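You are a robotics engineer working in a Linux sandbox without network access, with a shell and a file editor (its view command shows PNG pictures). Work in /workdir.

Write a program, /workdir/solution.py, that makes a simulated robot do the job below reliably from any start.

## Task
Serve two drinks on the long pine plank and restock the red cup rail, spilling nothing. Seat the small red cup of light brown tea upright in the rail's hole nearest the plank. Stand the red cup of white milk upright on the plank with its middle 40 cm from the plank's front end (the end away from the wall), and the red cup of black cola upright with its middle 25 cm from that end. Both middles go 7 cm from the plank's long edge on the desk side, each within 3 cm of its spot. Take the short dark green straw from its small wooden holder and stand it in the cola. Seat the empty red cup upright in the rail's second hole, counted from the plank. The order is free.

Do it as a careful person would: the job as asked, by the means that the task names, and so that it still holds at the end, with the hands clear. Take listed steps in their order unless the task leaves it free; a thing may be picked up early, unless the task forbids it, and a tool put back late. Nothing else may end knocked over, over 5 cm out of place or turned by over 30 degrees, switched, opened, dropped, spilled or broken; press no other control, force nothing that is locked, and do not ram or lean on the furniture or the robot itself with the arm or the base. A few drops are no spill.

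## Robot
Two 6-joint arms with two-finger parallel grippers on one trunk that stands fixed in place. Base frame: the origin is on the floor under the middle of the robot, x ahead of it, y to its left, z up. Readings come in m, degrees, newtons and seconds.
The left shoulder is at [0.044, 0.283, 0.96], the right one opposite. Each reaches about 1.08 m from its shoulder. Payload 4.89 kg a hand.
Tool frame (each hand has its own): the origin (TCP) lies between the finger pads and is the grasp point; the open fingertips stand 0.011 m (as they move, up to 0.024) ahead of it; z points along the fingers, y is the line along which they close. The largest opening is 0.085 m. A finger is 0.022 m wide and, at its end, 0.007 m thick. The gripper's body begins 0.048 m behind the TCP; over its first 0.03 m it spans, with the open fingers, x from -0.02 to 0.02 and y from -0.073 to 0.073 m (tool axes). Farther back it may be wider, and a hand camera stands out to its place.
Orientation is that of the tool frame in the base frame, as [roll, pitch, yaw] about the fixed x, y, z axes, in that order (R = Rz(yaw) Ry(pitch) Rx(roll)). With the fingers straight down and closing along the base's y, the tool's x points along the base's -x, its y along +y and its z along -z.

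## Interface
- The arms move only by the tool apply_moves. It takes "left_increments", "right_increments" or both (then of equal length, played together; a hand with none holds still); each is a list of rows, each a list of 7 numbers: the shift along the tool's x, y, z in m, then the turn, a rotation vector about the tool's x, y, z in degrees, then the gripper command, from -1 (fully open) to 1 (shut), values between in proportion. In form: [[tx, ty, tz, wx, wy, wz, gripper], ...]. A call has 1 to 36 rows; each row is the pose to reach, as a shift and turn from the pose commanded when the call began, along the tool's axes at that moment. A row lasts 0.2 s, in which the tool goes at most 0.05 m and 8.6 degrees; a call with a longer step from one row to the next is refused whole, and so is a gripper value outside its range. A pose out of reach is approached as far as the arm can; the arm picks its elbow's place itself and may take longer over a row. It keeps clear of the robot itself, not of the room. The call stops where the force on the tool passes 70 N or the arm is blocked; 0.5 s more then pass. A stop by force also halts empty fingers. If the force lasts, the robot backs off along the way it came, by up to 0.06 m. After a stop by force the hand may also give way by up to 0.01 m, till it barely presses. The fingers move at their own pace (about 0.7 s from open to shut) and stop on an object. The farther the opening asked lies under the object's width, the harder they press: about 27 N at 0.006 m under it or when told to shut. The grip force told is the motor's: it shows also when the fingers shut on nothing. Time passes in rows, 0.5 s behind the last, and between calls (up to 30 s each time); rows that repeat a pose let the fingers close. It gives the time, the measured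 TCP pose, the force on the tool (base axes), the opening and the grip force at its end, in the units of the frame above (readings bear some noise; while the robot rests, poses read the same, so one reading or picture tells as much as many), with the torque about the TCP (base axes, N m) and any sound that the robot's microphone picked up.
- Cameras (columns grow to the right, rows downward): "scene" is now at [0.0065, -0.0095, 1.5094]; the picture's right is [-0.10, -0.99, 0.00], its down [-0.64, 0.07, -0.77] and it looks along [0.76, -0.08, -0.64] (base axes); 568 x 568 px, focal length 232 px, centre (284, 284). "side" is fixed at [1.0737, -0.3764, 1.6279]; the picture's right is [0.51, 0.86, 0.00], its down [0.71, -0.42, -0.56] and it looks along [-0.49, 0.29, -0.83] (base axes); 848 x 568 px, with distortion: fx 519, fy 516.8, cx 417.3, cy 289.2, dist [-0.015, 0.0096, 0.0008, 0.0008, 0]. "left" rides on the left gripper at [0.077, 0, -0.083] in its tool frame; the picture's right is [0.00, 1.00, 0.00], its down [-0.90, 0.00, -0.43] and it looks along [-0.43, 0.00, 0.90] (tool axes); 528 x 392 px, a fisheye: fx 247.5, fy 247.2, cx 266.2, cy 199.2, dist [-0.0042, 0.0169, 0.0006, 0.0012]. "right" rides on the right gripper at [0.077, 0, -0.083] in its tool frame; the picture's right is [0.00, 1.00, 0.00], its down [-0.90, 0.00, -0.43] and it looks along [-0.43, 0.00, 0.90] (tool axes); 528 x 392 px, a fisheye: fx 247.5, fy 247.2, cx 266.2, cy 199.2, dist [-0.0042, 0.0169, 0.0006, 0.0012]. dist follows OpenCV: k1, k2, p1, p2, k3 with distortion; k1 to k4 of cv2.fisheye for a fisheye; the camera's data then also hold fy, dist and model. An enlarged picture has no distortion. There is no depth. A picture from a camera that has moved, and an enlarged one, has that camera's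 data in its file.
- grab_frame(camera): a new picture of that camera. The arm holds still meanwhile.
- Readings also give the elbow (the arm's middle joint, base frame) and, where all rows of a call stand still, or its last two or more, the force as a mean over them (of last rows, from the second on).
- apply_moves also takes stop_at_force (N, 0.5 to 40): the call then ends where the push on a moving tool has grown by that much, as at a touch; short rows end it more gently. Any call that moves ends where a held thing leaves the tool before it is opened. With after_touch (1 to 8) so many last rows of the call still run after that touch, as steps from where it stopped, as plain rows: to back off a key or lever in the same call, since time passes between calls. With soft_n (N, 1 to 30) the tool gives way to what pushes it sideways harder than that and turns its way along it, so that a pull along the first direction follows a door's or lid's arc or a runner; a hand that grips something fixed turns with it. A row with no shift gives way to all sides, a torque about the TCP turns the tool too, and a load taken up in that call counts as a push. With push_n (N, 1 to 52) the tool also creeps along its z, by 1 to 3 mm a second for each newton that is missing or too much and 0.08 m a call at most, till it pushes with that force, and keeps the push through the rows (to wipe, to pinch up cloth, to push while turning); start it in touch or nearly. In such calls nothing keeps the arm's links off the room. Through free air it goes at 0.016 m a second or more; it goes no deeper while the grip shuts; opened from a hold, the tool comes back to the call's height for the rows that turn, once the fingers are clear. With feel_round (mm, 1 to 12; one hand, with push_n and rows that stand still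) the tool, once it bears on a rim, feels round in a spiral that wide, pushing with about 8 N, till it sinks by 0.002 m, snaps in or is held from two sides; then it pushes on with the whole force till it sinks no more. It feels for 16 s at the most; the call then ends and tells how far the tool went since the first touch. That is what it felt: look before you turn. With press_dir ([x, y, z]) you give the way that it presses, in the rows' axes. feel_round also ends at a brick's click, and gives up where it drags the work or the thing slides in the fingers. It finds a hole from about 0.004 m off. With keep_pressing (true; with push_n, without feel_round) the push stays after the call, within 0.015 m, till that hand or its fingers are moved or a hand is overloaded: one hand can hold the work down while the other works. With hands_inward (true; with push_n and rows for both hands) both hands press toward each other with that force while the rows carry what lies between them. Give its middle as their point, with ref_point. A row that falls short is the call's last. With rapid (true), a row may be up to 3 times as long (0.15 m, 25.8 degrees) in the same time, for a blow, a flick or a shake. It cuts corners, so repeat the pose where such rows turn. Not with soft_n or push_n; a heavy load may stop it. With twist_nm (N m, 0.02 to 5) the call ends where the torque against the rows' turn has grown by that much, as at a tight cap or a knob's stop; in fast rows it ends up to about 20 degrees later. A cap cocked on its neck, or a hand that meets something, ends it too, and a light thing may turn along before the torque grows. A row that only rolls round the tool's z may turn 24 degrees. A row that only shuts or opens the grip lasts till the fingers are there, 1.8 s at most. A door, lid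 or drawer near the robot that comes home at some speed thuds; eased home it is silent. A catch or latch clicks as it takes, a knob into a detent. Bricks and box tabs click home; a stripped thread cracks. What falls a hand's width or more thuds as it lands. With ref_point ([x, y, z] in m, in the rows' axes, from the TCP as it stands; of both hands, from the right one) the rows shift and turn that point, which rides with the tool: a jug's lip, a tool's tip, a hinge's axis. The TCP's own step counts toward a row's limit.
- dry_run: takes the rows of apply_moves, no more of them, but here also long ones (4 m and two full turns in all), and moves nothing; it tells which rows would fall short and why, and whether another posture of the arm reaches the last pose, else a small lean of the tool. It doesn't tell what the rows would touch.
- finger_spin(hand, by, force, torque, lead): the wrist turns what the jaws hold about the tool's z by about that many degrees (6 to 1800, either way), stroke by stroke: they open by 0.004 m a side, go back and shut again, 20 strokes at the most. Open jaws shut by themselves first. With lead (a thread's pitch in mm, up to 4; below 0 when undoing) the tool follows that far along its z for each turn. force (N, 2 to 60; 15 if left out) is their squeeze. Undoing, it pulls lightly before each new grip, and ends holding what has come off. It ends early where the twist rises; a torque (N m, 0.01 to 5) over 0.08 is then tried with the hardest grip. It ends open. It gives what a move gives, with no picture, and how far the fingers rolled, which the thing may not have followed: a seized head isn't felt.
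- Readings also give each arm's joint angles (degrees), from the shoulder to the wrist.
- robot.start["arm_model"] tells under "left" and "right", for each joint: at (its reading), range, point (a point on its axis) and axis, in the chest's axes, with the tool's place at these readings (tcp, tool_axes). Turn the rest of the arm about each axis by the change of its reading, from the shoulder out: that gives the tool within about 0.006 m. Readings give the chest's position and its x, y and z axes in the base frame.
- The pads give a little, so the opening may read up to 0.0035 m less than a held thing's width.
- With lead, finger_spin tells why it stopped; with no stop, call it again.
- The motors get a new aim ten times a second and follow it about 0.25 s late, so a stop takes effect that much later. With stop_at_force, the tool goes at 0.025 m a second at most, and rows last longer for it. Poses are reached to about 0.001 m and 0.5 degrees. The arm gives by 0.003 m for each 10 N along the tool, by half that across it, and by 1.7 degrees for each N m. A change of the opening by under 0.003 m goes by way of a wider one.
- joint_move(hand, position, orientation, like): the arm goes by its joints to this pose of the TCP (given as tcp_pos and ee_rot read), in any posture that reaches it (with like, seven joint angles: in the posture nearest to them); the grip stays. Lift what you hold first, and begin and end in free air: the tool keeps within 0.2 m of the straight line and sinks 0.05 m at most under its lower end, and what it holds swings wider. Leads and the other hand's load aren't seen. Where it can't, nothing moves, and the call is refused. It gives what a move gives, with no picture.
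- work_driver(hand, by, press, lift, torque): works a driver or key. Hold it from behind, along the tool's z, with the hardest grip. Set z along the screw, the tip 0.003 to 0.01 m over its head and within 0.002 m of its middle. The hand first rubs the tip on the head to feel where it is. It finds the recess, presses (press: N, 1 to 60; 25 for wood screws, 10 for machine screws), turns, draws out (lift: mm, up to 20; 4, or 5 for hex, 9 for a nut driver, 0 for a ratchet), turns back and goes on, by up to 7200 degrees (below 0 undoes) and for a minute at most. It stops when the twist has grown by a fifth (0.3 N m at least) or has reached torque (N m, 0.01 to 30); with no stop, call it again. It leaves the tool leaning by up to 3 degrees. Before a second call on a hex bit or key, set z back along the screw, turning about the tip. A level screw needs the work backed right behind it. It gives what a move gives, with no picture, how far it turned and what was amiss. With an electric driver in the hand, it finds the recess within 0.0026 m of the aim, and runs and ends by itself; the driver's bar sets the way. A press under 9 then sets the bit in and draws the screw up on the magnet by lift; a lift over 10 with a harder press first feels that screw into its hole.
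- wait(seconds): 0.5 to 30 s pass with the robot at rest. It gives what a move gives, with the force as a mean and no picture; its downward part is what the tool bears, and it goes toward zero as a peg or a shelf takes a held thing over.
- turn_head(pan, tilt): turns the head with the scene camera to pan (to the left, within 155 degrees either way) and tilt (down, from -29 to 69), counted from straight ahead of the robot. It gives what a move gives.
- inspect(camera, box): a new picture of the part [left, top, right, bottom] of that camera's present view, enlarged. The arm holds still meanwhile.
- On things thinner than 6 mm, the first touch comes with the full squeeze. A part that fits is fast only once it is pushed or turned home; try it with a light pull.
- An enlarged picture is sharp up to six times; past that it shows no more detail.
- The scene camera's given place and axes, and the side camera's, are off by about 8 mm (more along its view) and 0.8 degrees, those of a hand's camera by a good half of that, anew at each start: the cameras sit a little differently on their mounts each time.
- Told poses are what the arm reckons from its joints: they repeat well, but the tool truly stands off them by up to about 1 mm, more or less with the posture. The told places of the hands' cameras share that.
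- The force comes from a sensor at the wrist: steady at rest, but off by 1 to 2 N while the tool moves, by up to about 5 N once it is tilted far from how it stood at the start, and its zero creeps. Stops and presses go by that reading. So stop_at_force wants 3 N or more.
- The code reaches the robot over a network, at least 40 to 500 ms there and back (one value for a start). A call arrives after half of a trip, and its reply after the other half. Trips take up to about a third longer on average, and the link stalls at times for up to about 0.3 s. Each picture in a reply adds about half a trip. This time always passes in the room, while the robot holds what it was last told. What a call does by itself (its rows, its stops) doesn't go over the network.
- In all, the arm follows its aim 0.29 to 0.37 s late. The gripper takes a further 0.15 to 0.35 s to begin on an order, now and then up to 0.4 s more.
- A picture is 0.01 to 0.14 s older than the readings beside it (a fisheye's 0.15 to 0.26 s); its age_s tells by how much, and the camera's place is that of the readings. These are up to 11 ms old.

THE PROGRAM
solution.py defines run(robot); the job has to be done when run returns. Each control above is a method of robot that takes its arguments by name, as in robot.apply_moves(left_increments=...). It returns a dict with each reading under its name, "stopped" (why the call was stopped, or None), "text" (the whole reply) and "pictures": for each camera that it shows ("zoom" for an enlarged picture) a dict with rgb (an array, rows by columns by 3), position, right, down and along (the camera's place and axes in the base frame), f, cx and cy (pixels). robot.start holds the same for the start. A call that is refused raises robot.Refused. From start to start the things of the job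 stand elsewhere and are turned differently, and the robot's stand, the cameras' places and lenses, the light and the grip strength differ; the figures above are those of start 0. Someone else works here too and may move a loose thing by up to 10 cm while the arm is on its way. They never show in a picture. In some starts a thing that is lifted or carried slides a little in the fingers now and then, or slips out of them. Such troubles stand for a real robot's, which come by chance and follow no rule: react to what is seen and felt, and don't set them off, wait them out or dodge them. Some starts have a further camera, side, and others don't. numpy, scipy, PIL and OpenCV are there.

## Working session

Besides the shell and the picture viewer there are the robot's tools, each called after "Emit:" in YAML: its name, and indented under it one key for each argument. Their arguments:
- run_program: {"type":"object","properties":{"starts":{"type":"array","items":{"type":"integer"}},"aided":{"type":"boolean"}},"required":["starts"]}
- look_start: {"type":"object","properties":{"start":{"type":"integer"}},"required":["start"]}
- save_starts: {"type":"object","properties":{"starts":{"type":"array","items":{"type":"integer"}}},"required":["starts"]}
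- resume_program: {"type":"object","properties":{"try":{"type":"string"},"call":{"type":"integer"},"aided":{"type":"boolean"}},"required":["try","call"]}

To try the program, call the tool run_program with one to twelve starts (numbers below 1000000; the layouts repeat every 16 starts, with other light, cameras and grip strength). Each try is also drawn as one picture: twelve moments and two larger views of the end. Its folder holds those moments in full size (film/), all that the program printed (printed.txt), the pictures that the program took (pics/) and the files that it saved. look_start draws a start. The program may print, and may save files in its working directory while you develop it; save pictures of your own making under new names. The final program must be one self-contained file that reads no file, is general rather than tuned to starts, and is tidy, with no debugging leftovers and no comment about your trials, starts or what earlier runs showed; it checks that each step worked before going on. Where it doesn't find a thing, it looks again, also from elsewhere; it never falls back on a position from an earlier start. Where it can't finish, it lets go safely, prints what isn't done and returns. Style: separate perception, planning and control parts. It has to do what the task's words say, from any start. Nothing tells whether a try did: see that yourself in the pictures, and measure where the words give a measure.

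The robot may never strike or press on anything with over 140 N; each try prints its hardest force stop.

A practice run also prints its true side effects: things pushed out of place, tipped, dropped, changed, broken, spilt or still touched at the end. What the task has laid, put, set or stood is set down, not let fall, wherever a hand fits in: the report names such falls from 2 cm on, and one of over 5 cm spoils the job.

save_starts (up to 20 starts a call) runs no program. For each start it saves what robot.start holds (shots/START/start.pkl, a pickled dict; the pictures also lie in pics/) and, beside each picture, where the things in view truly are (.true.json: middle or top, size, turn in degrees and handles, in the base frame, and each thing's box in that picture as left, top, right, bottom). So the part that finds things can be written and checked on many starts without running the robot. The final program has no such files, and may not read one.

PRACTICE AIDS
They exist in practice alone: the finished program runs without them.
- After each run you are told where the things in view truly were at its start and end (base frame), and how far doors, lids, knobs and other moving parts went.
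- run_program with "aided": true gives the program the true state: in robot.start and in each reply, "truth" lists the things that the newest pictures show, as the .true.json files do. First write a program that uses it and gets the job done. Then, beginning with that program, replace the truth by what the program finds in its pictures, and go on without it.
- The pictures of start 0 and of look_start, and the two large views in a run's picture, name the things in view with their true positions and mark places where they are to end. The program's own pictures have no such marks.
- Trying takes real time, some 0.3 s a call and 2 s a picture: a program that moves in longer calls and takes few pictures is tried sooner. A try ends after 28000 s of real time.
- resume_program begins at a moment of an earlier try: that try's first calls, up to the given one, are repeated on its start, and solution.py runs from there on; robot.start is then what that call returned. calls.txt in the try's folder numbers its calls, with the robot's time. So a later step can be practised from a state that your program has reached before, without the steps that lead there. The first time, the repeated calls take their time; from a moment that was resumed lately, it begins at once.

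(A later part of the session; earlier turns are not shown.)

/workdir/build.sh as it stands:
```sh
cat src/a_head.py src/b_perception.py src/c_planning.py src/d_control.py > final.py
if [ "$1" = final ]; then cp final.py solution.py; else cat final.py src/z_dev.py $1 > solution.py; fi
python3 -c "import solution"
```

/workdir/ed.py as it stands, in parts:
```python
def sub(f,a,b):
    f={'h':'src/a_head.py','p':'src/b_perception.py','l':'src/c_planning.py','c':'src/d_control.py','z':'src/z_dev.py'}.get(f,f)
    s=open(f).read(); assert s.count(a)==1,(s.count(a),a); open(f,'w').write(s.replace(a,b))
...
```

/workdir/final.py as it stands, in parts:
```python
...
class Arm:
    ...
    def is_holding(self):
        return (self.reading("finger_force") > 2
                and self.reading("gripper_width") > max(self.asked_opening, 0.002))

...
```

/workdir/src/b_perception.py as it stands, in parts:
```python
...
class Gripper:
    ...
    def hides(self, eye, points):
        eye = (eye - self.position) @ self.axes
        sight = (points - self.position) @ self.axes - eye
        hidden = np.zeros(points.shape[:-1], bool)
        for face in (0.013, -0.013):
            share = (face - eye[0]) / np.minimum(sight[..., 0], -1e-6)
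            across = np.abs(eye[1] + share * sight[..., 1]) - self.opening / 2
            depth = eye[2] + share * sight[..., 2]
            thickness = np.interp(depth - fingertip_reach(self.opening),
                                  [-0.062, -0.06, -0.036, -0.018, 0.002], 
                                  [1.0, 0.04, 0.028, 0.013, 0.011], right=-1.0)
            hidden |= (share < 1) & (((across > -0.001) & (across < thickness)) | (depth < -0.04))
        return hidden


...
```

```bash
cd /workdir && cat src/d_control.py
```

```text
# --------------------------------------------------------------------------------------------
# Control: moving, gripping and checking
# --------------------------------------------------------------------------------------------

HOVER = 0.04        # height over a cup's place at which the hand pauses for a last look
LANDING = 0.023     # height over its place from which a load is lowered by feel
LOWEST_HANG = 0.016
NUDGES = 0.0035 * np.array([(0, 0, 0), (0, 1, 0), (0, -1, 0), (0, 2, 0), (1, 0, 0), (-1, 0, 0)])
ROW_TIME = 0.2
ACCELERATION = 0.3  # low enough for the drinks to stay calm
STEPS = ("tea", "milk", "cola", "empty", "straw")
ROUNDS = 7


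class Setback(Exception):
    """A step did not work out; the scene has to be looked at anew."""


class Arm:
    """Smooth moves, touches and pictures with one arm."""

    def __init__(self, robot, side):
        self.robot, self.side = robot, side
        self.readings = robot.start
        self.pose = self.measured()
        self.asked_opening = WIDEST
        self.camera_place = self.pose.to_tool(robot.start["pictures"][side]["position"])
        self.mount = np.zeros(6)

    def reading(self, name):
        return self.readings[f"{self.side}_{name}"]

    def measured(self):
        return Pose.from_reading(self.reading("tcp_pos"), self.reading("ee_rot"))

    def is_holding(self):
        return (self.reading("finger_force") > 2
                and self.reading("gripper_width") > max(self.asked_opening, 0.002))

    def rows(self, goal, shares):
        rows = []
        for share in shares:
            pose = self.pose.blend(goal, share)
            turn = (self.pose.rotation.inv() * pose.rotation).as_rotvec(degrees=True)
            row = [*self.pose.to_tool(pose.position), *turn, 1 - 2 * self.asked_opening / WIDEST]
            rows.append([float(value) for value in row])
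        return {f"{self.side}_increments": rows}

    def play(self, goal, shares, **options):
        """Go toward the goal by the given shares of the way; tell why it stopped, if it did."""
        try:
            self.readings = self.robot.apply_moves(**self.rows(goal, shares), **options)
        except self.robot.Refused as refusal:
            raise Setback(f"a move was refused: {refusal}") from refusal
        reached, stopped = self.measured(), self.readings["stopped"]
        if stopped and "on the row's line" in stopped:
            way = goal.position - self.pose.position
            goal = self.pose.blend(goal, (reached.position - self.pose.position) @ way
                                   / max(way @ way, 1e-6))
        elif stopped or np.linalg.norm(reached.position - goal.position) > 0.0012:
            halfway = (self.pose.yaw + goal.yaw) / 2
            goal = replace(reached, yaw=halfway + (reached.yaw - halfway + 180) % 360 - 180)
        self.pose = goal
        return stopped

    def can_reach(self, goal):
        reply = self.robot.dry_run(**self.rows(goal, np.linspace(0.2, 1, 5)))
        return "every row is in reach" in reply["text"]

    def first_in_reach(self, poses):
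        for pose in poses:
            if self.can_reach(pose):
                return pose
        raise Setback("no clear pose is in reach")

    def move(self, goal):
        """Go in a straight line, easing in and out, and come to rest."""
        step = 0.02 if self.is_holding() else 0.03
        for _ in range(3):
            distance = np.linalg.norm(goal.position - self.pose.position)
            turn = np.linalg.norm(goal.angles - self.pose.angles)
            if distance < 0.0003 and turn < 0.3:
                return
            easing = np.sqrt(6 * distance / ACCELERATION) / ROW_TIME
            count = int(np.ceil(max(distance / step, turn / 5.3, easing)))
            if count > 34:
                self.move(self.pose.blend(goal, 0.5))
                continue
            times = np.minimum(np.arange(1, count + 3) / count, 1)
            stopped = self.play(goal, times ** 2 * (3 - 2 * times))
            if stopped and not ("left the tool" in stopped and self.is_holding()):
                raise Setback(f"a move was stopped: {stopped}")
        if np.linalg.norm(goal.position - self.pose.position) > 0.004:
            raise Setback("the hand did not get where it was sent")

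    def travel(self, goal, height):
        """Go up to a safe height, across, and down to the goal."""
        self.move(self.pose.at_least(height))
        self.move(goal.at_least(height))
        self.move(goal)

    def feel_down(self, depth, step):
        """Sink by up to `depth`, a `step` each row; tell whether something was touched."""
        count = min(int(np.ceil(depth / step)), 36)
        goal = self.pose.shifted(-depth * UP)
        return bool(self.play(goal, np.arange(1, count + 1) / count, stop_at_force=3))

    def set_opening(self, opening):
        if opening != self.asked_opening:
            self.asked_opening = opening
            self.play(self.pose, [1, 1, 1])

    def look(self, enlarged=False):
        if enlarged:
            lens = self.robot.start["pictures"][self.side]
            corners = np.array([[-0.4, -0.65], [0.4, 0.15]]) * lens["f"] + [lens["cx"], lens["cy"]]
            reply = self.robot.inspect(camera=self.side, box=corners.astype(int).ravel().tolist())
        else:
            reply = self.robot.grab_frame(camera=self.side)
        pose = self.measured()
        picture = reply["pictures"]["zoom" if enlarged else self.side]
        gripper = Gripper(pose.position, pose.rotation.as_matrix(), self.reading("gripper_width"))
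        view = View(dict(picture, position=pose.to_base(self.camera_place)), gripper)
        view.remount(self.mount)
        return view


class Lookout:
    """Takes the cameras to where they see, and keeps the knowledge of the bench up to date."""

    def __init__(self, robot, arm):
        self.robot, self.arm = robot, arm
        self.bench = None

    def look_from(self, poses, enlarged=False):
        if self.bench is None:
            self.arm.move(self.arm.first_in_reach(poses))
        else:
            clear = (pose for pose in poses if self.bench.clearance(pose, WIDEST) > 0.02)
            self.arm.travel(self.arm.first_in_reach(clear), self.bench.travel_height)
        if self.arm.asked_opening < VIEW_OPENING:
            self.arm.set_opening(VIEW_OPENING)
        return self.arm.look(enlarged)

    def views_from(self, stations, enlarged=False):
        """One view from each station that the arm can get to."""
        for poses in stations:
            try:
                yield self.look_from(poses, enlarged)
            except Setback:
                continue

    def head_views(self):
        yield View(self.robot.grab_frame(camera="scene")["pictures"]["scene"])
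        self.arm.move(REST[self.arm.side])
        for pan in (0, 35, -35):
            self.robot.turn_head(pan=pan, tilt=50)
            yield View(self.robot.grab_frame(camera="scene")["pictures"]["scene"])

    def survey(self):
        """Find the rail with the head, then measure the whole bench with the hand."""
        ahead = np.array([0.7, 0.0, USUAL_DESK_HEIGHT + RAIL_HEIGHT])
        rails = filter(None, (find_rail(view, ahead, 0.7) for view in self.head_views()))
        for attempt, rail in enumerate(rails):
            try:
                self.measure_bench(rail, list(self.views_from(survey_viewpoints(rail, attempt))))
                return
            except Setback as setback:
                print(f"Looking again: {setback}.")
        raise Setback("the rail and the plank were not found")

    def measure_bench(self, rail, views):
        around = rail.point(-0.05, -0.12) + 0.04 * UP
        rims = group_rings([rim for view in views for rim in find_rims(view, around, 0.4, 0.06)])
        holes = group_rings([hole for view in views
                             for hole in find_holes(view, rail.middle, 0.26)])
        rims = [group for group in rims if len(group) > 1]
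        holes = [group for group in holes if len(group) > 2]
        if not holes or len(rims) + len(holes) < 4:
            raise Setback("too few cups and holes were seen")
        self.arm.mount, misfit = calibrate_mount(views, rims + holes)
        holes, cups = list(map(locate, holes)), list(map(locate, rims))
        rail = find_rail(views[0], at_height(rail.middle, np.median(holes, axis=0)[2]), 0.35)
        plank = rail and find_plank(views, guess_plank(rail))
        holes = plank and holes_in_order(rail, holes, cups)
        if misfit > 1 or not holes or len(holes) < len(HOLE_NUMBER):
            raise Setback("the views of the rail and the plank do not agree")
        self.bench = Bench(rail, plank, holes, {})
        for cup in cups:
            self.identify(cup)

    def identify(self, place, turn=0):
        """Look into the cup near a place and note it; give its contents and rim, if one is there."""
        stations = [overhead_viewpoints(place, self.bench.rail.heading + turn)]
        for view in self.views_from(stations, enlarged=True):
            for rim in find_rims(view, place, 0.03, 0.03):
                name = contents_of(rim)
                self.bench.cups[name] = rim.centre
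                return name, rim
        return None, None

    def sight_cup(self, name):
        """Look down on a cup, and search for it if it is not where it was."""
        last = self.bench.cups.pop(name, None)
        if last is not None:
            for turn in (0, -60):
                found, rim = self.identify(last, turn)
                if found == name:
                    return rim
                if found is None:
                    break
        spots = self.bench.search_spots(self.bench.rail.middle if last is None else last)
        for spot in spots if last is None else [last, *spots]:
            station = viewpoints(spot, 0.3, self.bench.rail.heading - 45, -GAZE_LEAN)
            for view in self.views_from([station]):
                around = at_height(spot, self.bench.rail.middle[2] + 0.04)
                for seen in find_rims(view, around, 0.22, 0.05):
                    known = self.bench.cups.values()
                    if all(flat_distance(seen.centre, cup) > 0.02 for cup in known):
                        found, rim = self.identify(seen.centre)
                        if found == name:
                            return rim
        raise Setback(f"the {name} cup is not standing anywhere in view")

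    def sight_spot(self, name):
        """Check that a cup's spot is free, and measure it anew if it is a hole."""
        spot = self.bench.spot(name)
        for turn in (0, -45, -90):
            view = self.look_from(overhead_viewpoints(spot + HOLE_DEPTH * UP,
                                                      self.bench.rail.heading + turn))
            if find_rims(view, spot + CREST_HEIGHT * UP, 2 * RIM_RADIUS + 0.01, 0.015):
                raise Setback("another cup stands on the spot")
            if name not in HOLE_NUMBER:
                return
            for hole in find_holes(view, spot + HOLE_DEPTH * UP, 0.01):
                top = view.slide(hole.centre, self.bench.rail.middle[2])
                self.bench.holes[HOLE_NUMBER[name]] = top
                return
        raise Setback("the hole does not look free")

    def measure_straw(self, near):
        outward = heading_of(near - ARM_ROOT)
        stations = [viewpoints(near, 0.2, outward + turn, 20) for turn in (45, -45, 0)]
        bars = [find_bar(view, near, 0.09) for view in self.views_from(stations, enlarged=True)]
        bars = list(filter(None, bars))
        return locate_straw(bars) if len(bars) > 1 else None

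    def sight_straw(self, near):
        """Search for the straw outward from a place, and measure how it stands or lies."""
        spots = [near, *self.bench.search_spots(near)]
        for turn, spot in product((0, -50), spots):
            station = viewpoints(spot, 0.33, heading_of(spot - ARM_ROOT) + turn, 20)
            for view in self.views_from([station], enlarged=True):
                bar = find_bar(view, spot, 0.2)
                straw = bar and self.measure_straw(bar.ends.mean(axis=0))
                if straw:
                    self.bench.straw = straw
                    return straw
        raise Setback("the straw is nowhere in view")

    def straw_is_in_cola(self):
        cup = self.bench.cups["cola"]
        outward = heading_of(cup - ARM_ROOT)
        stations = [viewpoints(cup, 0.2, outward + turn, lean)
                    for turn, lean in ((0, 8), (70, 8), (0, -25))]
        return any(straw_shows_in(view, cup) for view in self.views_from(stations, enlarged=True))


class Job:
    """The steps of the job, each checked and tried again where it has not worked."""

    def __init__(self, robot):
        self.arm = Arm(robot, "right")
        self.idle_arm = Arm(robot, "left")
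        self.lookout = Lookout(robot, self.arm)
        self.straw_last_seen = None
        self.undone = list(STEPS)

    @property
    def bench(self):
        return self.lookout.bench

    def work(self):
        self.idle_arm.move(REST["left"])
        self.lookout.survey()
        self.straw_last_seen = self.bench.rail.point(self.bench.rail.length / 2, -0.1)
        self.attempt(self.find_holder)
        for _ in range(ROUNDS):
            for name in list(self.undone):
                if self.is_due(name) and self.attempt(self.serve, name):
                    self.undone.remove(name)
            if not self.undone:
                self.undone = [name for name in STEPS if not self.attempt(self.check, name)]
            if not self.undone:
                return

    def is_due(self, name):
        return "cola" not in self.undone if name == "straw" else self.bench.is_spot_free(name)

    def attempt(self, step, *arguments):
        try:
            step(*arguments)
        except Setback as setback:
            print(f"Setback: {setback}.")
            self.let_go()
            return False
        return True

    def serve(self, name):
        if name == "straw":
            self.serve_straw()
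        elif not self.bench.is_served(name):
            self.serve_cup(name)
        self.check(name)

    def check(self, name):
        if name == "straw":
            if "cola" not in self.bench.cups or not self.lookout.straw_is_in_cola():
                raise Setback("the straw does not stand in the cola")
        else:
            self.lookout.sight_cup(name)
            if not self.bench.is_served(name):
                raise Setback(f"the {name} cup is not on its spot")

    def let_go(self):
        """Put down whatever is still held, and rise clear."""
        arm = self.arm
        if arm.is_holding():
            while arm.pose.position[2] > self.bench.desk_height + 0.03:
                if arm.feel_down(0.04, 0.002):
                    break
            arm.set_opening(arm.asked_opening + STRAW_OPENING)
        arm.move(arm.pose.at_least(self.bench.travel_height))

    def withdraw(self):
        if self.bench is not None:
            self.let_go()
            self.arm.move(self.arm.pose.at_least(self.bench.travel_height + 0.1))

    def serve_cup(self, name):
        self.lookout.sight_spot(name)
        self.take_cup(name)
        try:
            self.put_cup(name, self.bench.spot(name) + CREST_HEIGHT * UP)
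        except Setback:
            if self.arm.is_holding():
                self.put_cup(name, self.bench.cups[name])
            raise

    def take_cup(self, name):
        """Measure a cup from above and from close by, and take hold of it."""
        arm, bench, hold = self.arm, self.bench, HOLDS[name]
        from_above = self.lookout.sight_cup(name)
        grip = arm.first_in_reach(cup_poses(bench, name, from_above.centre, (0, 10, 20)))
        arm.set_opening(hold.opening)
        arm.travel(grip.shifted(HOVER * UP), bench.travel_height)
        from_near = find_rims(arm.look(), from_above.centre, 0.005, 0.01)
        if not from_near:
            raise Setback(f"the {name} cup is no longer under the hand")
        cup = bench.cups[name] = locate([from_above, from_near[0]])
        arm.move(grip.shifted(cup - from_above.centre + HOVER * UP))
        if arm.feel_down(HOVER, 0.004):
            raise Setback(f"the fingers met something on their way to the {name} cup")
        arm.set_opening(hold.closing)
        if not arm.is_holding():
            arm.set_opening(hold.opening)
            raise Setback(f"the fingers found no hold on the {name} cup")

    def held_rim(self, name):
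        """The held cup's place in the tool frame; one that is felt but not seen hangs low."""
        rim = HOLDS[name].rim_in_tool
        slide = find_slide(self.arm.look(), rim)
        if slide is None and not self.arm.is_holding():
            raise Setback(f"the {name} cup has left the hand")
        return rim + (LOWEST_HANG if slide is None else slide) * UP

    def put_cup(self, name, place):
        """Carry the held cup to a place, lower it till it stands and let go."""
        arm, bench = self.arm, self.bench
        height = bench.highest_between(arm.pose.position, place, name) + CREST_HEIGHT + HOVER
        arm.move(arm.pose.at_least(height))
        release = arm.first_in_reach(cup_poses(bench, name, place, [arm.pose.lean]))
        arm.travel(release.shifted(HOVER * UP), height)
        for nudge in NUDGES:
            arm.move(Pose.bringing(self.held_rim(name) + nudge, place + LANDING * UP,
                                   *release.angles))
            touched = arm.feel_down(LANDING + 0.02, 0.0012)
            if touched and arm.pose.to_base(self.held_rim(name))[2] < place[2] + 0.008:
                arm.set_opening(HOLDS[name].opening)
                bench.cups[name] = place
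                return
        raise Setback(f"the {name} cup does not go down onto its spot")

    def find_holder(self):
        straw = self.lookout.sight_straw(self.straw_last_seen)
        self.straw_last_seen = self.bench.holder = straw.foot + 0.022 * straw.way

    def serve_straw(self):
        arm, bench = self.arm, self.bench
        rim = self.lookout.sight_cup("cola")
        bench.cups["cola"] = rim.view.slide(rim.centre, bench.plank.middle[2] + CREST_HEIGHT)
        straw = self.lookout.sight_straw(self.straw_last_seen)
        if flat_distance(straw.foot, bench.cups["cola"]) < RIM_RADIUS and straw.way[2] > 0.7:
            return
        held = self.take_straw(straw)
        grip = arm.pose
        try:
            self.put_straw(held)
        except Setback:
            if arm.is_holding():
                arm.travel(grip.shifted(HOVER * UP), arm.pose.position[2])
            raise
        finally:
            self.straw_last_seen = at_height(arm.pose.position, bench.rail.middle[2])

    def take_straw(self, straw):
        """Pinch the straw near one end; give its place in the tool frame."""
        arm = self.arm
        grip = arm.first_in_reach(straw_grips(self.bench))
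        arm.set_opening(STRAW_OPENING)
        arm.travel(grip.shifted(LANDING * UP), self.bench.travel_height)
        arm.feel_down(LANDING + 0.008, 0.002)
        arm.set_opening(0.0)
        if not arm.is_holding():
            arm.set_opening(STRAW_OPENING)
            raise Setback("the fingers missed the straw")
        self.bench.straw = None
        ends = arm.measured().to_tool(np.array([straw.tip, straw.foot])) * [1, 0, 1]
        return Straw(*sorted(ends, key=np.linalg.norm))

    def held_straw(self, held):
        """The held straw's place in the tool frame, after it may have slid along its length."""
        pose = self.arm.measured()
        foot = find_held_foot(self.arm.look(), Straw(*map(pose.to_base, (held.tip, held.foot))))
        if foot is None or not self.arm.is_holding():
            raise Setback("the straw is not seen in the hand")
        return Straw(pose.to_tool(foot) + STRAW_LENGTH * held.way, pose.to_tool(foot))

    def put_straw(self, held):
        """Turn the held straw upright, lower it into the cola and let go."""
        arm, bench = self.arm, self.bench
        height = bench.cups["cola"][2] + np.linalg.norm(held.foot) + HOVER
        arm.move(arm.pose.at_least(height))
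        arm.move(replace(arm.pose, lean=upright_lean(held)))
        held = self.held_straw(held)
        release = arm.first_in_reach(straw_releases(bench, held, arm.pose.yaw))
        arm.move(release.at_least(height))
        if not find_rims(arm.look(), bench.cups["cola"], 0.008, 0.01):
            raise Setback("the cola is no longer under the straw")
        arm.move(release.shifted(LANDING * UP))
        arm.feel_down(LANDING, 0.002)
        bench.straw = Straw(*map(arm.pose.to_base, (held.tip, held.foot)))
        arm.set_opening(STRAW_OPENING)


def run(robot):
    job = Job(robot)
    for stage in (job.work, job.withdraw):
        try:
            stage()
        except Setback as setback:
            print(f"Stopped: {setback}.")
    print(f"Not done: {', '.join(job.undone)}." if job.undone else "All done.")
```

```bash
cd /workdir && cat src/z_dev.py ed.py lg.py quiet.py exp6.py; ls runs | tail -20; nproc
```

```text
_run=run
def run(robot):
    import pickle,traceback,io,contextlib,inspect as ins
    log=[]; out=io.StringIO(); st={}
    def mm(v): return '('+' '.join(f'{x*1000:.1f}' for x in v)+')'
    def where(): return '>'.join([f.function for f in ins.stack(0)[2:] if f.function not in('run','work','attempt','play','w','<genexpr>','views_from','look_from','look','travel') and 'solution' in f.filename][::-1][-4:])
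    class P:
        start=robot.start; Refused=robot.Refused
        def __getattr__(s,n):
            def w(**k):
                o=getattr(robot,n)(**k); st['n']=st.get('n',0)+1
                if n=='apply_moves':
                    ex=[(a,o[a]) for a in o if not a.startswith(('left','right','chest','head','stopped')) and a not in('t','text','stopped','truth','pictures')]
                    print(f"#{st['n']} {o['t']:.0f}s {where()} {mm(o['right_tcp_pos'])} w{o['right_gripper_width']*1000:.1f} f{o['right_finger_force']} F{o['right_contact_force']}",('STOP '+o['stopped'][:70]) if o['stopped'] else '',('EXTRA '+str(ex)) if ex else '')
                elif n=='dry_run':
                    if 'every row' not in o['text']: print('  dry',where(),o['text'][:100].replace('\n',' '))
                elif 'pictures' in o: st['o']=o
                return o
            return w
    ol=Arm.look
    def look(s,enlarged=False):
        v=ol(s,enlarged); p=dict(list(st['o']['pictures'].values())[0]); p['rgb']=cv2.imencode('.png',p['rgb'])[1]; p['position']=v.told_eye
        print(f'  pic{len(log)}',where())
        T=st['o'].get('truth')
        if T and ('held_rim' in where() or 'held_straw' in where()):
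            T=T['things'] if isinstance(T,dict) else T
            for t in sorted([t for t in T if t['name'].endswith('cup' if 'rim' in where() else 'straw')],key=lambda t:flat_distance(t['centre'],v.gripper.position))[:1]:
                print('    true',mm((np.array(t['centre'])+(0.022*UP if 'rim' in where() else 0)-v.gripper.position)@v.gripper.axes),'tilt',t['tilt'])
        log.append(dict(tag=where(),pic=p,tcp=v.gripper.position,rot=v.gripper.axes,width=v.gripper.opening,mount=s.mount,truth=st['o'].get('truth'))); return v
    Arm.look=look
    G=globals()
    def spy(n,f):
        o=G[n]
        def w(*a,**k):
            r=o(*a,**k); print('   ',n,f(r,*a) if r is not None else 'NONE'); return r
        G[n]=w
    spy('find_slide',lambda r,*a:mm([r])); spy('contents_of',lambda r,m:r+mm(m.centre))
    spy('calibrate_mount',lambda r,v,g:f'{mm(r[0])} {r[1]:.2f} {[len(x) for x in g]}'); spy('find_plank',lambda r,*a:f'{mm(r.middle)} {r.heading:.2f} {r.width:.4f}')
    spy('locate_straw',lambda r,b:f'{len(b)} {mm(r.tip)} {mm(r.foot)} tilt {np.degrees(np.arccos(r.way[2])):.1f}'); spy('find_held_foot',lambda r,v,s:mm(r-s.foot)); spy('straw_shows_in',lambda r,*a:r); spy('find_bar',lambda r,*a:mm(r.ends.ravel()))
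    with contextlib.redirect_stdout(out):
        try: _run(P())
        except Exception: print('CRASH',traceback.format_exc())
    open('trace.txt','w').write(out.getvalue()); pickle.dump(log,open('log.pkl','wb'))
    print('\n'.join(l[:150] for l in out.getvalue().splitlines() if not l.startswith(('#',' ')) or 'EXTRA' in l or 'left the tool' in l))
def sub(f,a,b):
    f={'h':'src/a_head.py','p':'src/b_perception.py','l':'src/c_planning.py','c':'src/d_control.py','z':'src/z_dev.py'}.get(f,f)
    s=open(f).read(); assert s.count(a)==1,(s.count(a),a); open(f,'w').write(s.replace(a,b))
def between(f,a,b,new):
    f={'h':'src/a_head.py','p':'src/b_perception.py','l':'src/c_planning.py','c':'src/d_control.py','z':'src/z_dev.py'}.get(f,f)
    s=open(f).read(); i=s.index(a); j=s.index(b,i+1) if b else len(s); open(f,'w').write(s[:i]+new+s[j:])
import pickle,sys,cv2,numpy as np
from final import *
from mont import mont
def load(d):
    L=pickle.load(open(d+'/log.pkl','rb'))
    return L
def V(e):
    v=View(dict(e['pic'],rgb=cv2.imdecode(e['pic']['rgb'],1)),Gripper(e['tcp'],e['rot'],e['width'])); v.remount(e['mount']); return v
def mm(v): return '('+' '.join(f'{x*1000:.1f}' for x in v)+')'
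def bgr(e,label=''):
    im=np.ascontiguousarray(cv2.imdecode(e['pic']['rgb'],1)[...,::-1]); cv2.putText(im,label,(5,18),0,0.6,(0,255,0),2); return im
if __name__=='__main__':
    ims=[]
    for a in sys.argv[3:]:
        d,ks=a.split(':'); L=load('runs/'+d)
        ims+=[bgr(L[int(k)],k+' '+L[int(k)]['tag'].split('>')[-1]) for k in ks.split(',')]
    mont(ims,int(sys.argv[1]),'v/a.png',float(sys.argv[2]))
import numpy as np, cv2, pickle
from scipy.spatial.transform import Rotation as Rot

def down(yaw=0.0, pitch=0.0, roll=0.0):
    """fingers down; yaw about base z; pitch>0 leans fingers forward"""
    return Rot.from_euler('ZYX', [yaw, -pitch, roll], degrees=True) * Rot.from_euler('xyz', [180, 0, 180], degrees=True)
CAM=np.array([0.077,0,-0.083])
def g(w): return float(np.clip(1-2*w/0.085,-1,1))
class Arm:
    def __init__(s, robot, side, st):
        s.r, s.side, s.st, s.grip = robot, side, st, -1.0
        s.p,s.R=s.pos,s.rot
    @property
    def pos(s): return np.array(s.st['last'][s.side + '_tcp_pos'])
    @property
    def rot(s): return Rot.from_euler('xyz', s.st['last'][s.side + '_ee_rot'], degrees=True)
    @property
    def width(s): return s.st['last'][s.side+'_gripper_width']
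    def go(s, p=None, R=None, width=None, v=0.045, w=8, hold=1, ease=True, tag='', **kw):
        p0, R0 = s.p, s.R
        p = p0 if p is None else np.array(p, float); R = R0 if R is None else R
        if width is not None: s.grip = g(width)
        d = R0.inv().apply(p - p0); rv = (R0.inv() * R).as_rotvec(degrees=True)
        k=1.5 if ease else 1
        n = int(max(1, np.ceil(k*np.linalg.norm(d) / v), np.ceil(k*np.linalg.norm(rv) / w), np.ceil(np.sqrt(6*np.linalg.norm(d)/0.3)/0.2)))
        u=np.arange(1,n+1)/n
        if ease: u=u*u*(3-2*u)
        rows = [[*(d * t), *(rv * t), s.grip] for t in u]
        rows += [rows[-1]] * hold
        o = s.r.apply_moves(**{s.side + '_increments': [[float(x) for x in r] for r in rows]}, **kw)
        s.st['last'] = o
        s.p,s.R=p,R

        if o['stopped'] or np.linalg.norm(s.pos-p)>0.004: s.p=s.pos; s.R=s.rot
        return o

def _run(robot):
    job=Job(robot); arm=job.arm
    job.idle_arm.move(REST['left']); job.lookout.survey(); bench=job.bench
    job.straw_last_seen = bench.rail.point(bench.rail.length / 2, -0.1); job.find_holder()
    home=dict(bench.cups)
    for n,z in (('milk',bench.rail.middle[2]-HOLE_DEPTH),('cola',bench.rail.middle[2]-HOLE_DEPTH),('empty',bench.desk_height)): home[n]=at_height(home[n],z+CREST_HEIGHT)
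    for name in ('milk','empty','cola'):
        for k in range(7):
            try:
                job.take_cup(name)
                job.put_cup(name,home[name] if k%2 else bench.spot(name)+CREST_HEIGHT*UP)
            except Setback as e:
                print(name,k,e); job.let_go()
                if 'under the hand' not in str(e): break
    for k in range(8):
        try:
            job.lookout.sight_cup('cola')
            s=job.lookout.sight_straw(job.straw_last_seen)
            held=job.take_straw(s)
            p=arm.pose.at_least(0.97); arm.move(p); job.held_straw(held); arm.move(p.shifted(np.array([-0.05,0.12*(1 if k else -1),0])))
            job.put_straw(held); job.straw_last_seen=bench.cups['cola']
        except Setback as e:
            print('straw',k,e); job.let_go()
            if 'nowhere' in str(e): break
015_start103
016_start1
016_start103
017_start1
017_start10
017_start103
017_start107
017_start110
017_start5
018_start1
018_start103
018_start107
018_start110
018_start5
019_start108
020_start1
020_start103
020_start107
020_start110
020_start5
2
```

View /workdir/start0/pics/000_side.png

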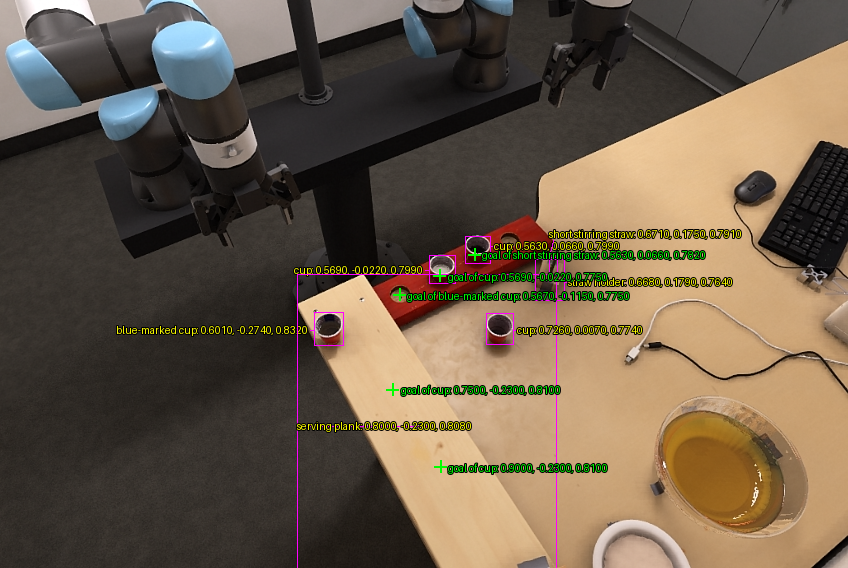

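```bash
cd /workdir && python3 - <<'E'
from ed import *
sub('c','''if stopped and not ("left the tool" in stopped and self.is_holding()):''','''if stopped and "left the tool" not in stopped:''')
sub('p','''-0.018, 0.002], \n''','''-0.018, 0.002],\n''')
E
sh build.sh; grep -n "left the tool" src/*.py
```

```text
src/d_control.py:91:            if stopped and "left the tool" not in stopped:
src/z_dev.py:46:    print('\n'.join(l[:150] for l in out.getvalue().splitlines() if not l.startswith(('#',' ')) or 'EXTRA' in l or 'left the tool' in l))
```

Emit:
run_program:
  starts: [112,113,114,115,116,117]

```text
start 112: the program ran to its end; ended at 383 s after 241 calls; force stops 0; side effects: none; picture: runs/021_start112/film.png
truly, at the start (base frame, m): blue-marked cup middle [0.601, -0.274, 0.832], turned -116.0 degrees; fourth cup rail hole top [0.567, -0.115, 0.775], turned -90.0 degrees; cup middle [0.569, -0.022, 0.799], turned 10.0 degrees; serving plank top [0.8, -0.23, 0.808], turned -90.0 degrees; cup middle [0.563, 0.066, 0.799], turned -40.0 degrees; short stirring straw middle [0.671, 0.175, 0.791], turned -50.0 degrees; cup middle [0.726, 0.007, 0.774], turned 129.0 degrees; third cup rail hole top [0.569, -0.022, 0.775], turned -90.0 degrees; straw holder middle [0.668, 0.179, 0.764], turned -50.0 degrees
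truly, at the end (base frame, m): blue-marked cup middle [0.567, -0.115, 0.799], turned -116.0 degrees; fourth cup rail hole top [0.567, -0.115, 0.775], turned -90.0 degrees; cup middle [0.9, -0.229, 0.832], turned 13.0 degrees; serving plank top [0.8, -0.23, 0.808], turned -90.0 degrees; cup middle [0.751, -0.229, 0.832], turned -39.0 degrees; short stirring straw middle [0.751, -0.228, 0.847], turned -49.0 degrees; cup middle [0.569, -0.022, 0.799], turned 132.0 degrees; third cup rail hole top [0.569, -0.022, 0.775], turned -90.0 degrees; tripod head knob middle [1.073, -0.382, 0.803], turned to 0.0 degrees (shut 0.0, open 270.0); measuring spoon middle [1.144, -0.168, 0.859], turned 86.0 degrees; spoon rest middle [1.142, -0.221, 0.834], turned -106.0 degrees; tripod head middle [1.085, -0.424, 0.815], turned -94.0 degrees; tripod head plate middle [1.096, -0.445, 0.833], turned to 0.0 degrees (shut 0.0, open 180.0)
truly, parts that move: tripod head plate turns from 0 (shut) to 180 (open) degrees: 0 at the start, 0 to 0 on the way, 0 at the end; tripod head knob turns from 0 (shut) to 270 (open) degrees: 0 at the start, 0 to 0 on the way, 0 at the end
All done.

start 113: the program ran to its end; ended at 398 s after 240 calls; force stops 0; side effects: none; picture: runs/021_start113/film.png
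truly, at the start (base frame, m): blue-marked cup middle [0.649, -0.148, 0.832], turned 139.0 degrees; fourth cup rail hole top [0.567, -0.065, 0.775], turned -90.0 degrees; cup middle [0.569, 0.028, 0.799], turned 10.0 degrees; serving plank top [0.8, -0.18, 0.808], turned -90.0 degrees; cup middle [0.563, 0.116, 0.799], turned -40.0 degrees; short stirring straw middle [0.671, 0.225, 0.791], turned -50.0 degrees; cup middle [0.754, 0.077, 0.774], turned -37.0 degrees; third cup rail hole top [0.569, 0.028, 0.775], turned -90.0 degrees; straw holder middle [0.668, 0.229, 0.764], turned -50.0 degrees
truly, at the end (base frame, m): blue-marked cup middle [0.568, -0.066, 0.799], turned 140.0 degrees; fourth cup rail hole top [0.567, -0.065, 0.775], turned -90.0 degrees; cup middle [0.902, -0.181, 0.832], turned 12.0 degrees; serving plank top [0.8, -0.18, 0.808], turned -90.0 degrees; cup middle [0.752, -0.181, 0.832], turned -39.0 degrees; short stirring straw middle [0.752, -0.18, 0.847], turned -51.0 degrees; cup middle [0.57, 0.027, 0.799], turned -36.0 degrees; third cup rail hole top [0.569, 0.028, 0.775], turned -90.0 degrees; tripod head knob middle [1.073, -0.332, 0.803], turned to 0.0 degrees (shut 0.0, open 270.0); measuring spoon middle [1.144, -0.119, 0.859], turned 86.0 degrees; spoon rest middle [1.142, -0.171, 0.834], turned -107.0 degrees; tripod head middle [1.085, -0.374, 0.815], turned -94.0 degrees; tripod head plate middle [1.096, -0.395, 0.833], turned to 0.0 degrees (shut 0.0, open 180.0)
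truly, parts that move: tripod head plate turns from 0 (shut) to 180 (open) degrees: 0 at the start, 0 to 0 on the way, 0 at the end; hole punch lever turns from 0 (shut) to 20 (open) degrees: -0 at the start, -0 to -0 on the way, -0 at the end; tripod head knob turns from 0 (shut) to 270 (open) degrees: 0 at the start, 0 to 0 on the way, 0 at the end; binder cover turns from 0 (shut) to 175 (open) degrees: -0 at the start, -0 to -0 on the way, -0 at the end
All done.

start 114: the program ran to its end; ended at 374 s after 248 calls; force stops 0; side effects: none; picture: runs/021_start114/film.png
truly, at the start (base frame, m): blue-marked cup middle [0.637, -0.16, 0.832], turned -73.0 degrees; fourth cup rail hole top [0.567, -0.065, 0.775], turned -90.0 degrees; cup middle [0.569, 0.028, 0.799], turned 10.0 degrees; serving plank top [0.8, -0.18, 0.808], turned -90.0 degrees; cup middle [0.563, 0.116, 0.799], turned -40.0 degrees; short stirring straw middle [0.671, 0.225, 0.791], turned -50.0 degrees; cup middle [0.748, 0.07, 0.774], turned 147.0 degrees; third cup rail hole top [0.569, 0.028, 0.775], turned -90.0 degrees; straw holder middle [0.668, 0.229, 0.764], turned -50.0 degrees; usb connector middle [0.888, 0.253, 0.755], turned -74.0 degrees; barrel connector middle [0.892, 0.298, 0.755], turned -115.0 degrees
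truly, at the end (base frame, m): blue-marked cup middle [0.567, -0.066, 0.799], turned -73.0 degrees; fourth cup rail hole top [0.567, -0.065, 0.775], turned -90.0 degrees; cup middle [0.902, -0.181, 0.832], turned 11.0 degrees; serving plank top [0.8, -0.18, 0.808], turned -90.0 degrees; cup middle [0.752, -0.181, 0.832], turned -39.0 degrees; short stirring straw middle [0.749, -0.187, 0.843], turned -57.0 degrees; cup middle [0.568, 0.027, 0.799], turned 148.0 degrees; third cup rail hole top [0.569, 0.028, 0.775], turned -90.0 degrees; tripod head knob middle [1.073, -0.332, 0.803], turned to 0.0 degrees (shut 0.0, open 270.0); measuring spoon middle [1.144, -0.119, 0.859], turned 86.0 degrees; spoon rest middle [1.142, -0.171, 0.834], turned -107.0 degrees; tripod head middle [1.085, -0.374, 0.815], turned -94.0 degrees; tripod head plate middle [1.096, -0.395, 0.833], turned to 0.0 degrees (shut 0.0, open 180.0)
truly, parts that move: tripod head knob turns from 0 (shut) to 270 (open) degrees: 0 at the start, 0 to 0 on the way, 0 at the end; tripod head plate turns from 0 (shut) to 180 (open) degrees: 0 at the start, 0 to 0 on the way, 0 at the end; hole punch lever turns from 0 (shut) to 20 (open) degrees: -0 at the start, -0 to -0 on the way, -0 at the end
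All done.

start 115: the program ran to its end; ended at 432 s after 228 calls; force stops 0; side effects: none; picture: runs/021_start115/film.png
truly, at the start (base frame, m): blue-marked cup middle [0.543, -0.176, 0.832], turned 10.0 degrees; fourth cup rail hole top [0.467, -0.065, 0.775], turned -90.0 degrees; cup middle [0.469, 0.028, 0.799], turned 10.0 degrees; serving plank top [0.7, -0.18, 0.808], turned -90.0 degrees; cup middle [0.463, 0.116, 0.799], turned -40.0 degrees; short stirring straw middle [0.571, 0.225, 0.791], turned -50.0 degrees; cup middle [0.643, 0.068, 0.774], turned -80.0 degrees; third cup rail hole top [0.469, 0.028, 0.775], turned -90.0 degrees; straw holder middle [0.568, 0.229, 0.764], turned -50.0 degrees; tripod head knob middle [0.973, -0.332, 0.803], turned to 0.0 degrees (shut 0.0, open 270.0)
truly, at the end (base frame, m): blue-marked cup middle [0.467, -0.066, 0.799], turned 11.0 degrees; fourth cup rail hole top [0.467, -0.065, 0.775], turned -90.0 degrees; cup middle [0.801, -0.18, 0.832], turned 12.0 degrees; serving plank top [0.7, -0.18, 0.808], turned -90.0 degrees; cup middle [0.652, -0.18, 0.832], turned -39.0 degrees; short stirring straw middle [0.645, -0.185, 0.843], turned -49.0 degrees; cup middle [0.469, 0.026, 0.799], turned -66.0 degrees; third cup rail hole top [0.469, 0.028, 0.775], turned -90.0 degrees; tripod head knob middle [0.973, -0.332, 0.803], turned to 0.0 degrees (shut 0.0, open 270.0); measuring spoon middle [1.044, -0.119, 0.859], turned 86.0 degrees; spoon rest middle [1.042, -0.171, 0.834], turned -107.0 degrees; tripod head middle [0.985, -0.374, 0.815], turned -94.0 degrees; tripod head plate middle [0.996, -0.395, 0.833], turned to 0.0 degrees (shut 0.0, open 180.0)
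truly, parts that move: tripod head knob turns from 0 (shut) to 270 (open) degrees: 0 at the start, 0 to 0 on the way, 0 at the end; tripod head plate turns from 0 (shut) to 180 (open) degrees: 0 at the start, 0 to 0 on the way, 0 at the end
All done.

start 116: the program ran to its end; ended at 466 s after 239 calls; force stops 0; side effects: none; picture: runs/021_start116/film.png
truly, at the start (base frame, m): blue-marked cup middle [0.61, -0.164, 0.832], turned -146.0 degrees; fourth cup rail hole top [0.567, -0.065, 0.775], turned -90.0 degrees; cup middle [0.569, 0.028, 0.799], turned 10.0 degrees; serving plank top [0.8, -0.18, 0.808], turned -90.0 degrees; cup middle [0.563, 0.116, 0.799], turned -40.0 degrees; short stirring straw middle [0.671, 0.225, 0.791], turned -50.0 degrees; cup middle [0.743, 0.069, 0.774], turned -86.0 degrees; third cup rail hole top [0.569, 0.028, 0.775], turned -90.0 degrees; straw holder middle [0.668, 0.229, 0.764], turned -50.0 degrees
truly, at the end (base frame, m): blue-marked cup middle [0.568, -0.066, 0.799], turned -143.0 degrees; fourth cup rail hole top [0.567, -0.065, 0.775], turned -90.0 degrees; cup middle [0.902, -0.18, 0.832], turned 13.0 degrees; serving plank top [0.8, -0.18, 0.808], turned -90.0 degrees; cup middle [0.752, -0.18, 0.832], turned -37.0 degrees; short stirring straw middle [0.752, -0.179, 0.847], turned -51.0 degrees; cup middle [0.568, 0.027, 0.799], turned -85.0 degrees; third cup rail hole top [0.569, 0.028, 0.775], turned -90.0 degrees; tripod head knob middle [1.073, -0.332, 0.803], turned to 0.0 degrees (shut 0.0, open 270.0); measuring spoon middle [1.144, -0.119, 0.859], turned 86.0 degrees; spoon rest middle [1.142, -0.171, 0.834], turned -107.0 degrees; tripod head middle [1.085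, -0.374, 0.815], turned -94.0 degrees; tripod head plate middle [1.096, -0.395, 0.833], turned to 0.0 degrees (shut 0.0, open 180.0)
truly, parts that move: tripod head knob turns from 0 (shut) to 270 (open) degrees: 0 at the start, 0 to 0 on the way, 0 at the end; tripod head plate turns from 0 (shut) to 180 (open) degrees: 0 at the start, 0 to 0 on the way, 0 at the end; hole punch lever turns from 0 (shut) to 20 (open) degrees: -0 at the start, -0 to -0 on the way, -0 at the end
All done.

start 117: the program ran to its end; ended at 356 s after 228 calls; force stops 0; side effects: none; picture: runs/021_start117/film.png
truly, at the start (base frame, m): blue-marked cup middle [0.603, -0.192, 0.832], turned 4.0 degrees; fourth cup rail hole top [0.517, -0.115, 0.775], turned -90.0 degrees; cup middle [0.519, -0.022, 0.799], turned 10.0 degrees; serving plank top [0.75, -0.23, 0.808], turned -90.0 degrees; cup middle [0.513, 0.066, 0.799], turned -40.0 degrees; short stirring straw middle [0.621, 0.175, 0.791], turned -50.0 degrees; cup middle [0.73, 0.02, 0.774], turned -90.0 degrees; third cup rail hole top [0.519, -0.022, 0.775], turned -90.0 degrees; straw holder middle [0.618, 0.179, 0.764], turned -50.0 degrees; usb connector middle [0.838, 0.203, 0.755], turned -74.0 degrees
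truly, at the end (base frame, m): blue-marked cup middle [0.517, -0.116, 0.799], turned 9.0 degrees; fourth cup rail hole top [0.517, -0.115, 0.775], turned -90.0 degrees; cup middle [0.852, -0.23, 0.832], turned 12.0 degrees; serving plank top [0.75, -0.23, 0.808], turned -90.0 degrees; cup middle [0.703, -0.229, 0.832], turned -38.0 degrees; short stirring straw middle [0.704, -0.228, 0.847], turned -52.0 degrees; cup middle [0.52, -0.022, 0.799], turned -86.0 degrees; third cup rail hole top [0.519, -0.022, 0.775], turned -90.0 degrees; tripod head knob middle [1.023, -0.382, 0.803], turned to 0.0 degrees (shut 0.0, open 270.0); measuring spoon middle [1.094, -0.169, 0.859], turned 86.0 degrees; spoon rest middle [1.092, -0.221, 0.834], turned -107.0 degrees; tripod head middle [1.035, -0.424, 0.815], turned -94.0 degrees; tripod head plate middle [1.046, -0.445, 0.833], turned to 0.0 degrees (shut 0.0, open 180.0)
truly, parts that move: tripod head plate turns from 0 (shut) to 180 (open) degrees: 0 at the start, 0 to 0 on the way, 0 at the end; tripod head knob turns from 0 (shut) to 270 (open) degrees: 0 at the start, 0 to 0 on the way, 0 at the end
All done.
```

```bash
cd /workdir && grep -n "take_straw\|dry.*straw\|^straw\|locate_straw" runs/020_start110/trace.txt | tail -42 | cut -c1-210; cat exp5.py | head -50
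```

```text
49:    locate_straw 3 (620.4 225.5 827.0) (620.3 225.5 757.0) tilt 0.1
586:    locate_straw 3 (620.3 225.6 826.6) (620.2 225.6 756.6) tilt 0.1
587:#554 967s _run>take_straw>set_opening (628.4 235.7 897.1) w24.1 f0.0 F[-0.2, -0.8, 0.0]  
588:#555 969s _run>take_straw>move (628.6 235.7 926.1) w24.4 f0.0 F[0.6, -1.2, -0.3]  
589:#556 971s _run>take_straw>move (617.1 222.6 926.6) w24.4 f0.1 F[0.6, -1.1, -0.5]  
590:#557 973s _run>take_straw>move (616.8 222.6 857.7) w24.1 f0.1 F[-0.8, -0.6, 0.2]  
591:#558 977s _run>take_straw>feel_down (616.9 222.4 827.0) w24.1 f0.1 F[0.2, -1.1, -0.1]  
592:#559 979s _run>take_straw>set_opening (616.9 222.3 827.0) w5.9 f20.6 F[-0.5, -1.1, -0.4]  
624:    locate_straw 3 (725.8 -174.4 871.9) (688.6 -182.0 813.1) tilt 32.9
625:#589 1026s _run>take_straw>set_opening (700.9 -181.4 974.7) w23.5 f0.0 F[0.0, -1.4, 0.6]  
626:#590 1029s _run>take_straw>move (725.1 -174.7 926.3) w23.5 f0.1 F[-1.3, -0.3, -0.5]  
627:#591 1030s _run>take_straw>move (727.0 -174.3 926.5) w23.5 f0.1 F[-0.6, -0.5, 0.0]  
628:#592 1032s _run>take_straw>move (726.8 -174.3 904.5) w23.5 f0.0 F[-0.5, -1.2, -0.2]  
629:#593 1036s _run>take_straw>feel_down (727.0 -174.5 877.4) w23.5 f0.0 F[-1.3, -1.0, 0.9] STOP stopped in row 16 (right hand): the force on the tool changed by as mu 
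630:#594 1038s _run>take_straw>set_opening (727.0 -174.5 877.9) w5.9 f20.4 F[-0.5, -0.3, 1.4]  
641:straw 1 the straw is not seen in the hand
661:    locate_straw 3 (715.6 -46.9 755.4) (647.7 -64.0 753.6) tilt 88.6
662:  dry _run>take_straw>first_in_reach>can_reach right hand would fall short: row 5 (row 5: joint 3 at its end (1 is at the shoulder); short by 0.014
663:straw 2 no clear pose is in reach
679:    locate_straw 3 (715.2 -46.9 755.7) (647.3 -64.1 754.1) tilt 88.7
680:  dry _run>take_straw>first_in_reach>can_reach right hand would fall short: row 5 (row 5: joint 3 at its end (1 is at the shoulder); short by 0.015
681:#640 1098s _run>take_straw>set_opening (639.4 -108.4 974.9) w24.4 f0.0 F[-0.3, -1.0, -0.1]  
682:#641 1106s _run>take_straw>move (642.2 -65.9 927.0) w24.4 f0.0 F[1.1, -1.2, 0.7]  
683:#642 1109s _run>take_straw>move (642.1 -65.8 805.6) w24.4 f0.1 F[1.8, -1.6, -0.2]  
684:#643 1110s _run>take_straw>feel_down (642.4 -65.9 802.3) w24.4 f0.0 F[1.1, -2.3, 0.7] STOP stopped in row 4 (right hand): the force on the tool changed by as muc 
685:#644 1112s _run>take_straw>set_opening (642.4 -65.9 802.4) w0.0 f16.2 F[1.6, -2.3, 0.8]  
686:#645 1114s _run>take_straw>set_opening (642.3 -65.8 802.4) w24.1 f0.0 F[0.6, -2.4, 0.9]  
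687:straw 3 the fingers missed the straw
705:    locate_straw 3 (715.6 -46.9 754.7) (647.8 -64.1 753.9) tilt 89.4
706:  dry _run>take_straw>first_in_reach>can_reach right hand would fall short: row 5 (row 5: joint 3 at its end (1 is at the shoulder); short by 0.017
707:straw 4 no clear pose is in reach
723:    locate_straw 3 (716.1 -46.4 754.7) (648.2 -63.6 753.1) tilt 88.7
724:  dry _run>take_straw>first_in_reach>can_reach right hand would fall short: row 5 (row 5: joint 3 at its end (1 is at the shoulder); short by 0.016
725:straw 5 no clear pose is in reach
741:    locate_straw 3 (715.1 -47.0 755.0) (647.2 -64.1 753.7) tilt 88.9
742:  dry _run>take_straw>first_in_reach>can_reach right hand would fall short: row 5 (row 5: joint 3 at its end (1 is at the shoulder); short by 0.015
743:straw 6 no clear pose is in reach
759:    locate_straw 3 (715.5 -46.6 754.5) (647.7 -63.8 753.2) tilt 88.9
760:  dry _run>take_straw>first_in_reach>can_reach right hand would fall short: row 5 (row 5: joint 3 at its end (1 is at the shoulder); short by 0.016
761:straw 7 no clear pose is in reach
def run(robot):
    import json
    def rows(w,n,dz=0): return [[0,0,dz*(i+1)/n,0,0,0,g(w/1000)] for i in range(n)]
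    o=robot.apply_moves(right_increments=rows(70,1)); print(o['t'],o['right_gripper_width'])
    for f in (lambda: robot.grab_frame(camera='right'), lambda: robot.turn_head(pan=0,tilt=40), lambda: robot.turn_head(pan=0,tilt=40), lambda: robot.turn_head(pan=0,tilt=40)):
        o=f(); print(o.get('t'),o.get('right_gripper_width'),end=' | ')
    print()
    s=1
    for n in (1,2,3,4,5,6):
        out=[]
        for k in range(12):
            t0=robot.apply_moves(right_increments=rows(70,2))['t']; s=-s
            o=robot.apply_moves(right_increments=rows(43,n,0.003*n*s))
            out.append(f"{o['t']-t0:.2f}:{o['right_gripper_width']*1000:.1f}/{o['right_finger_force']:.0f}")
        print(n,' '.join(out))
```

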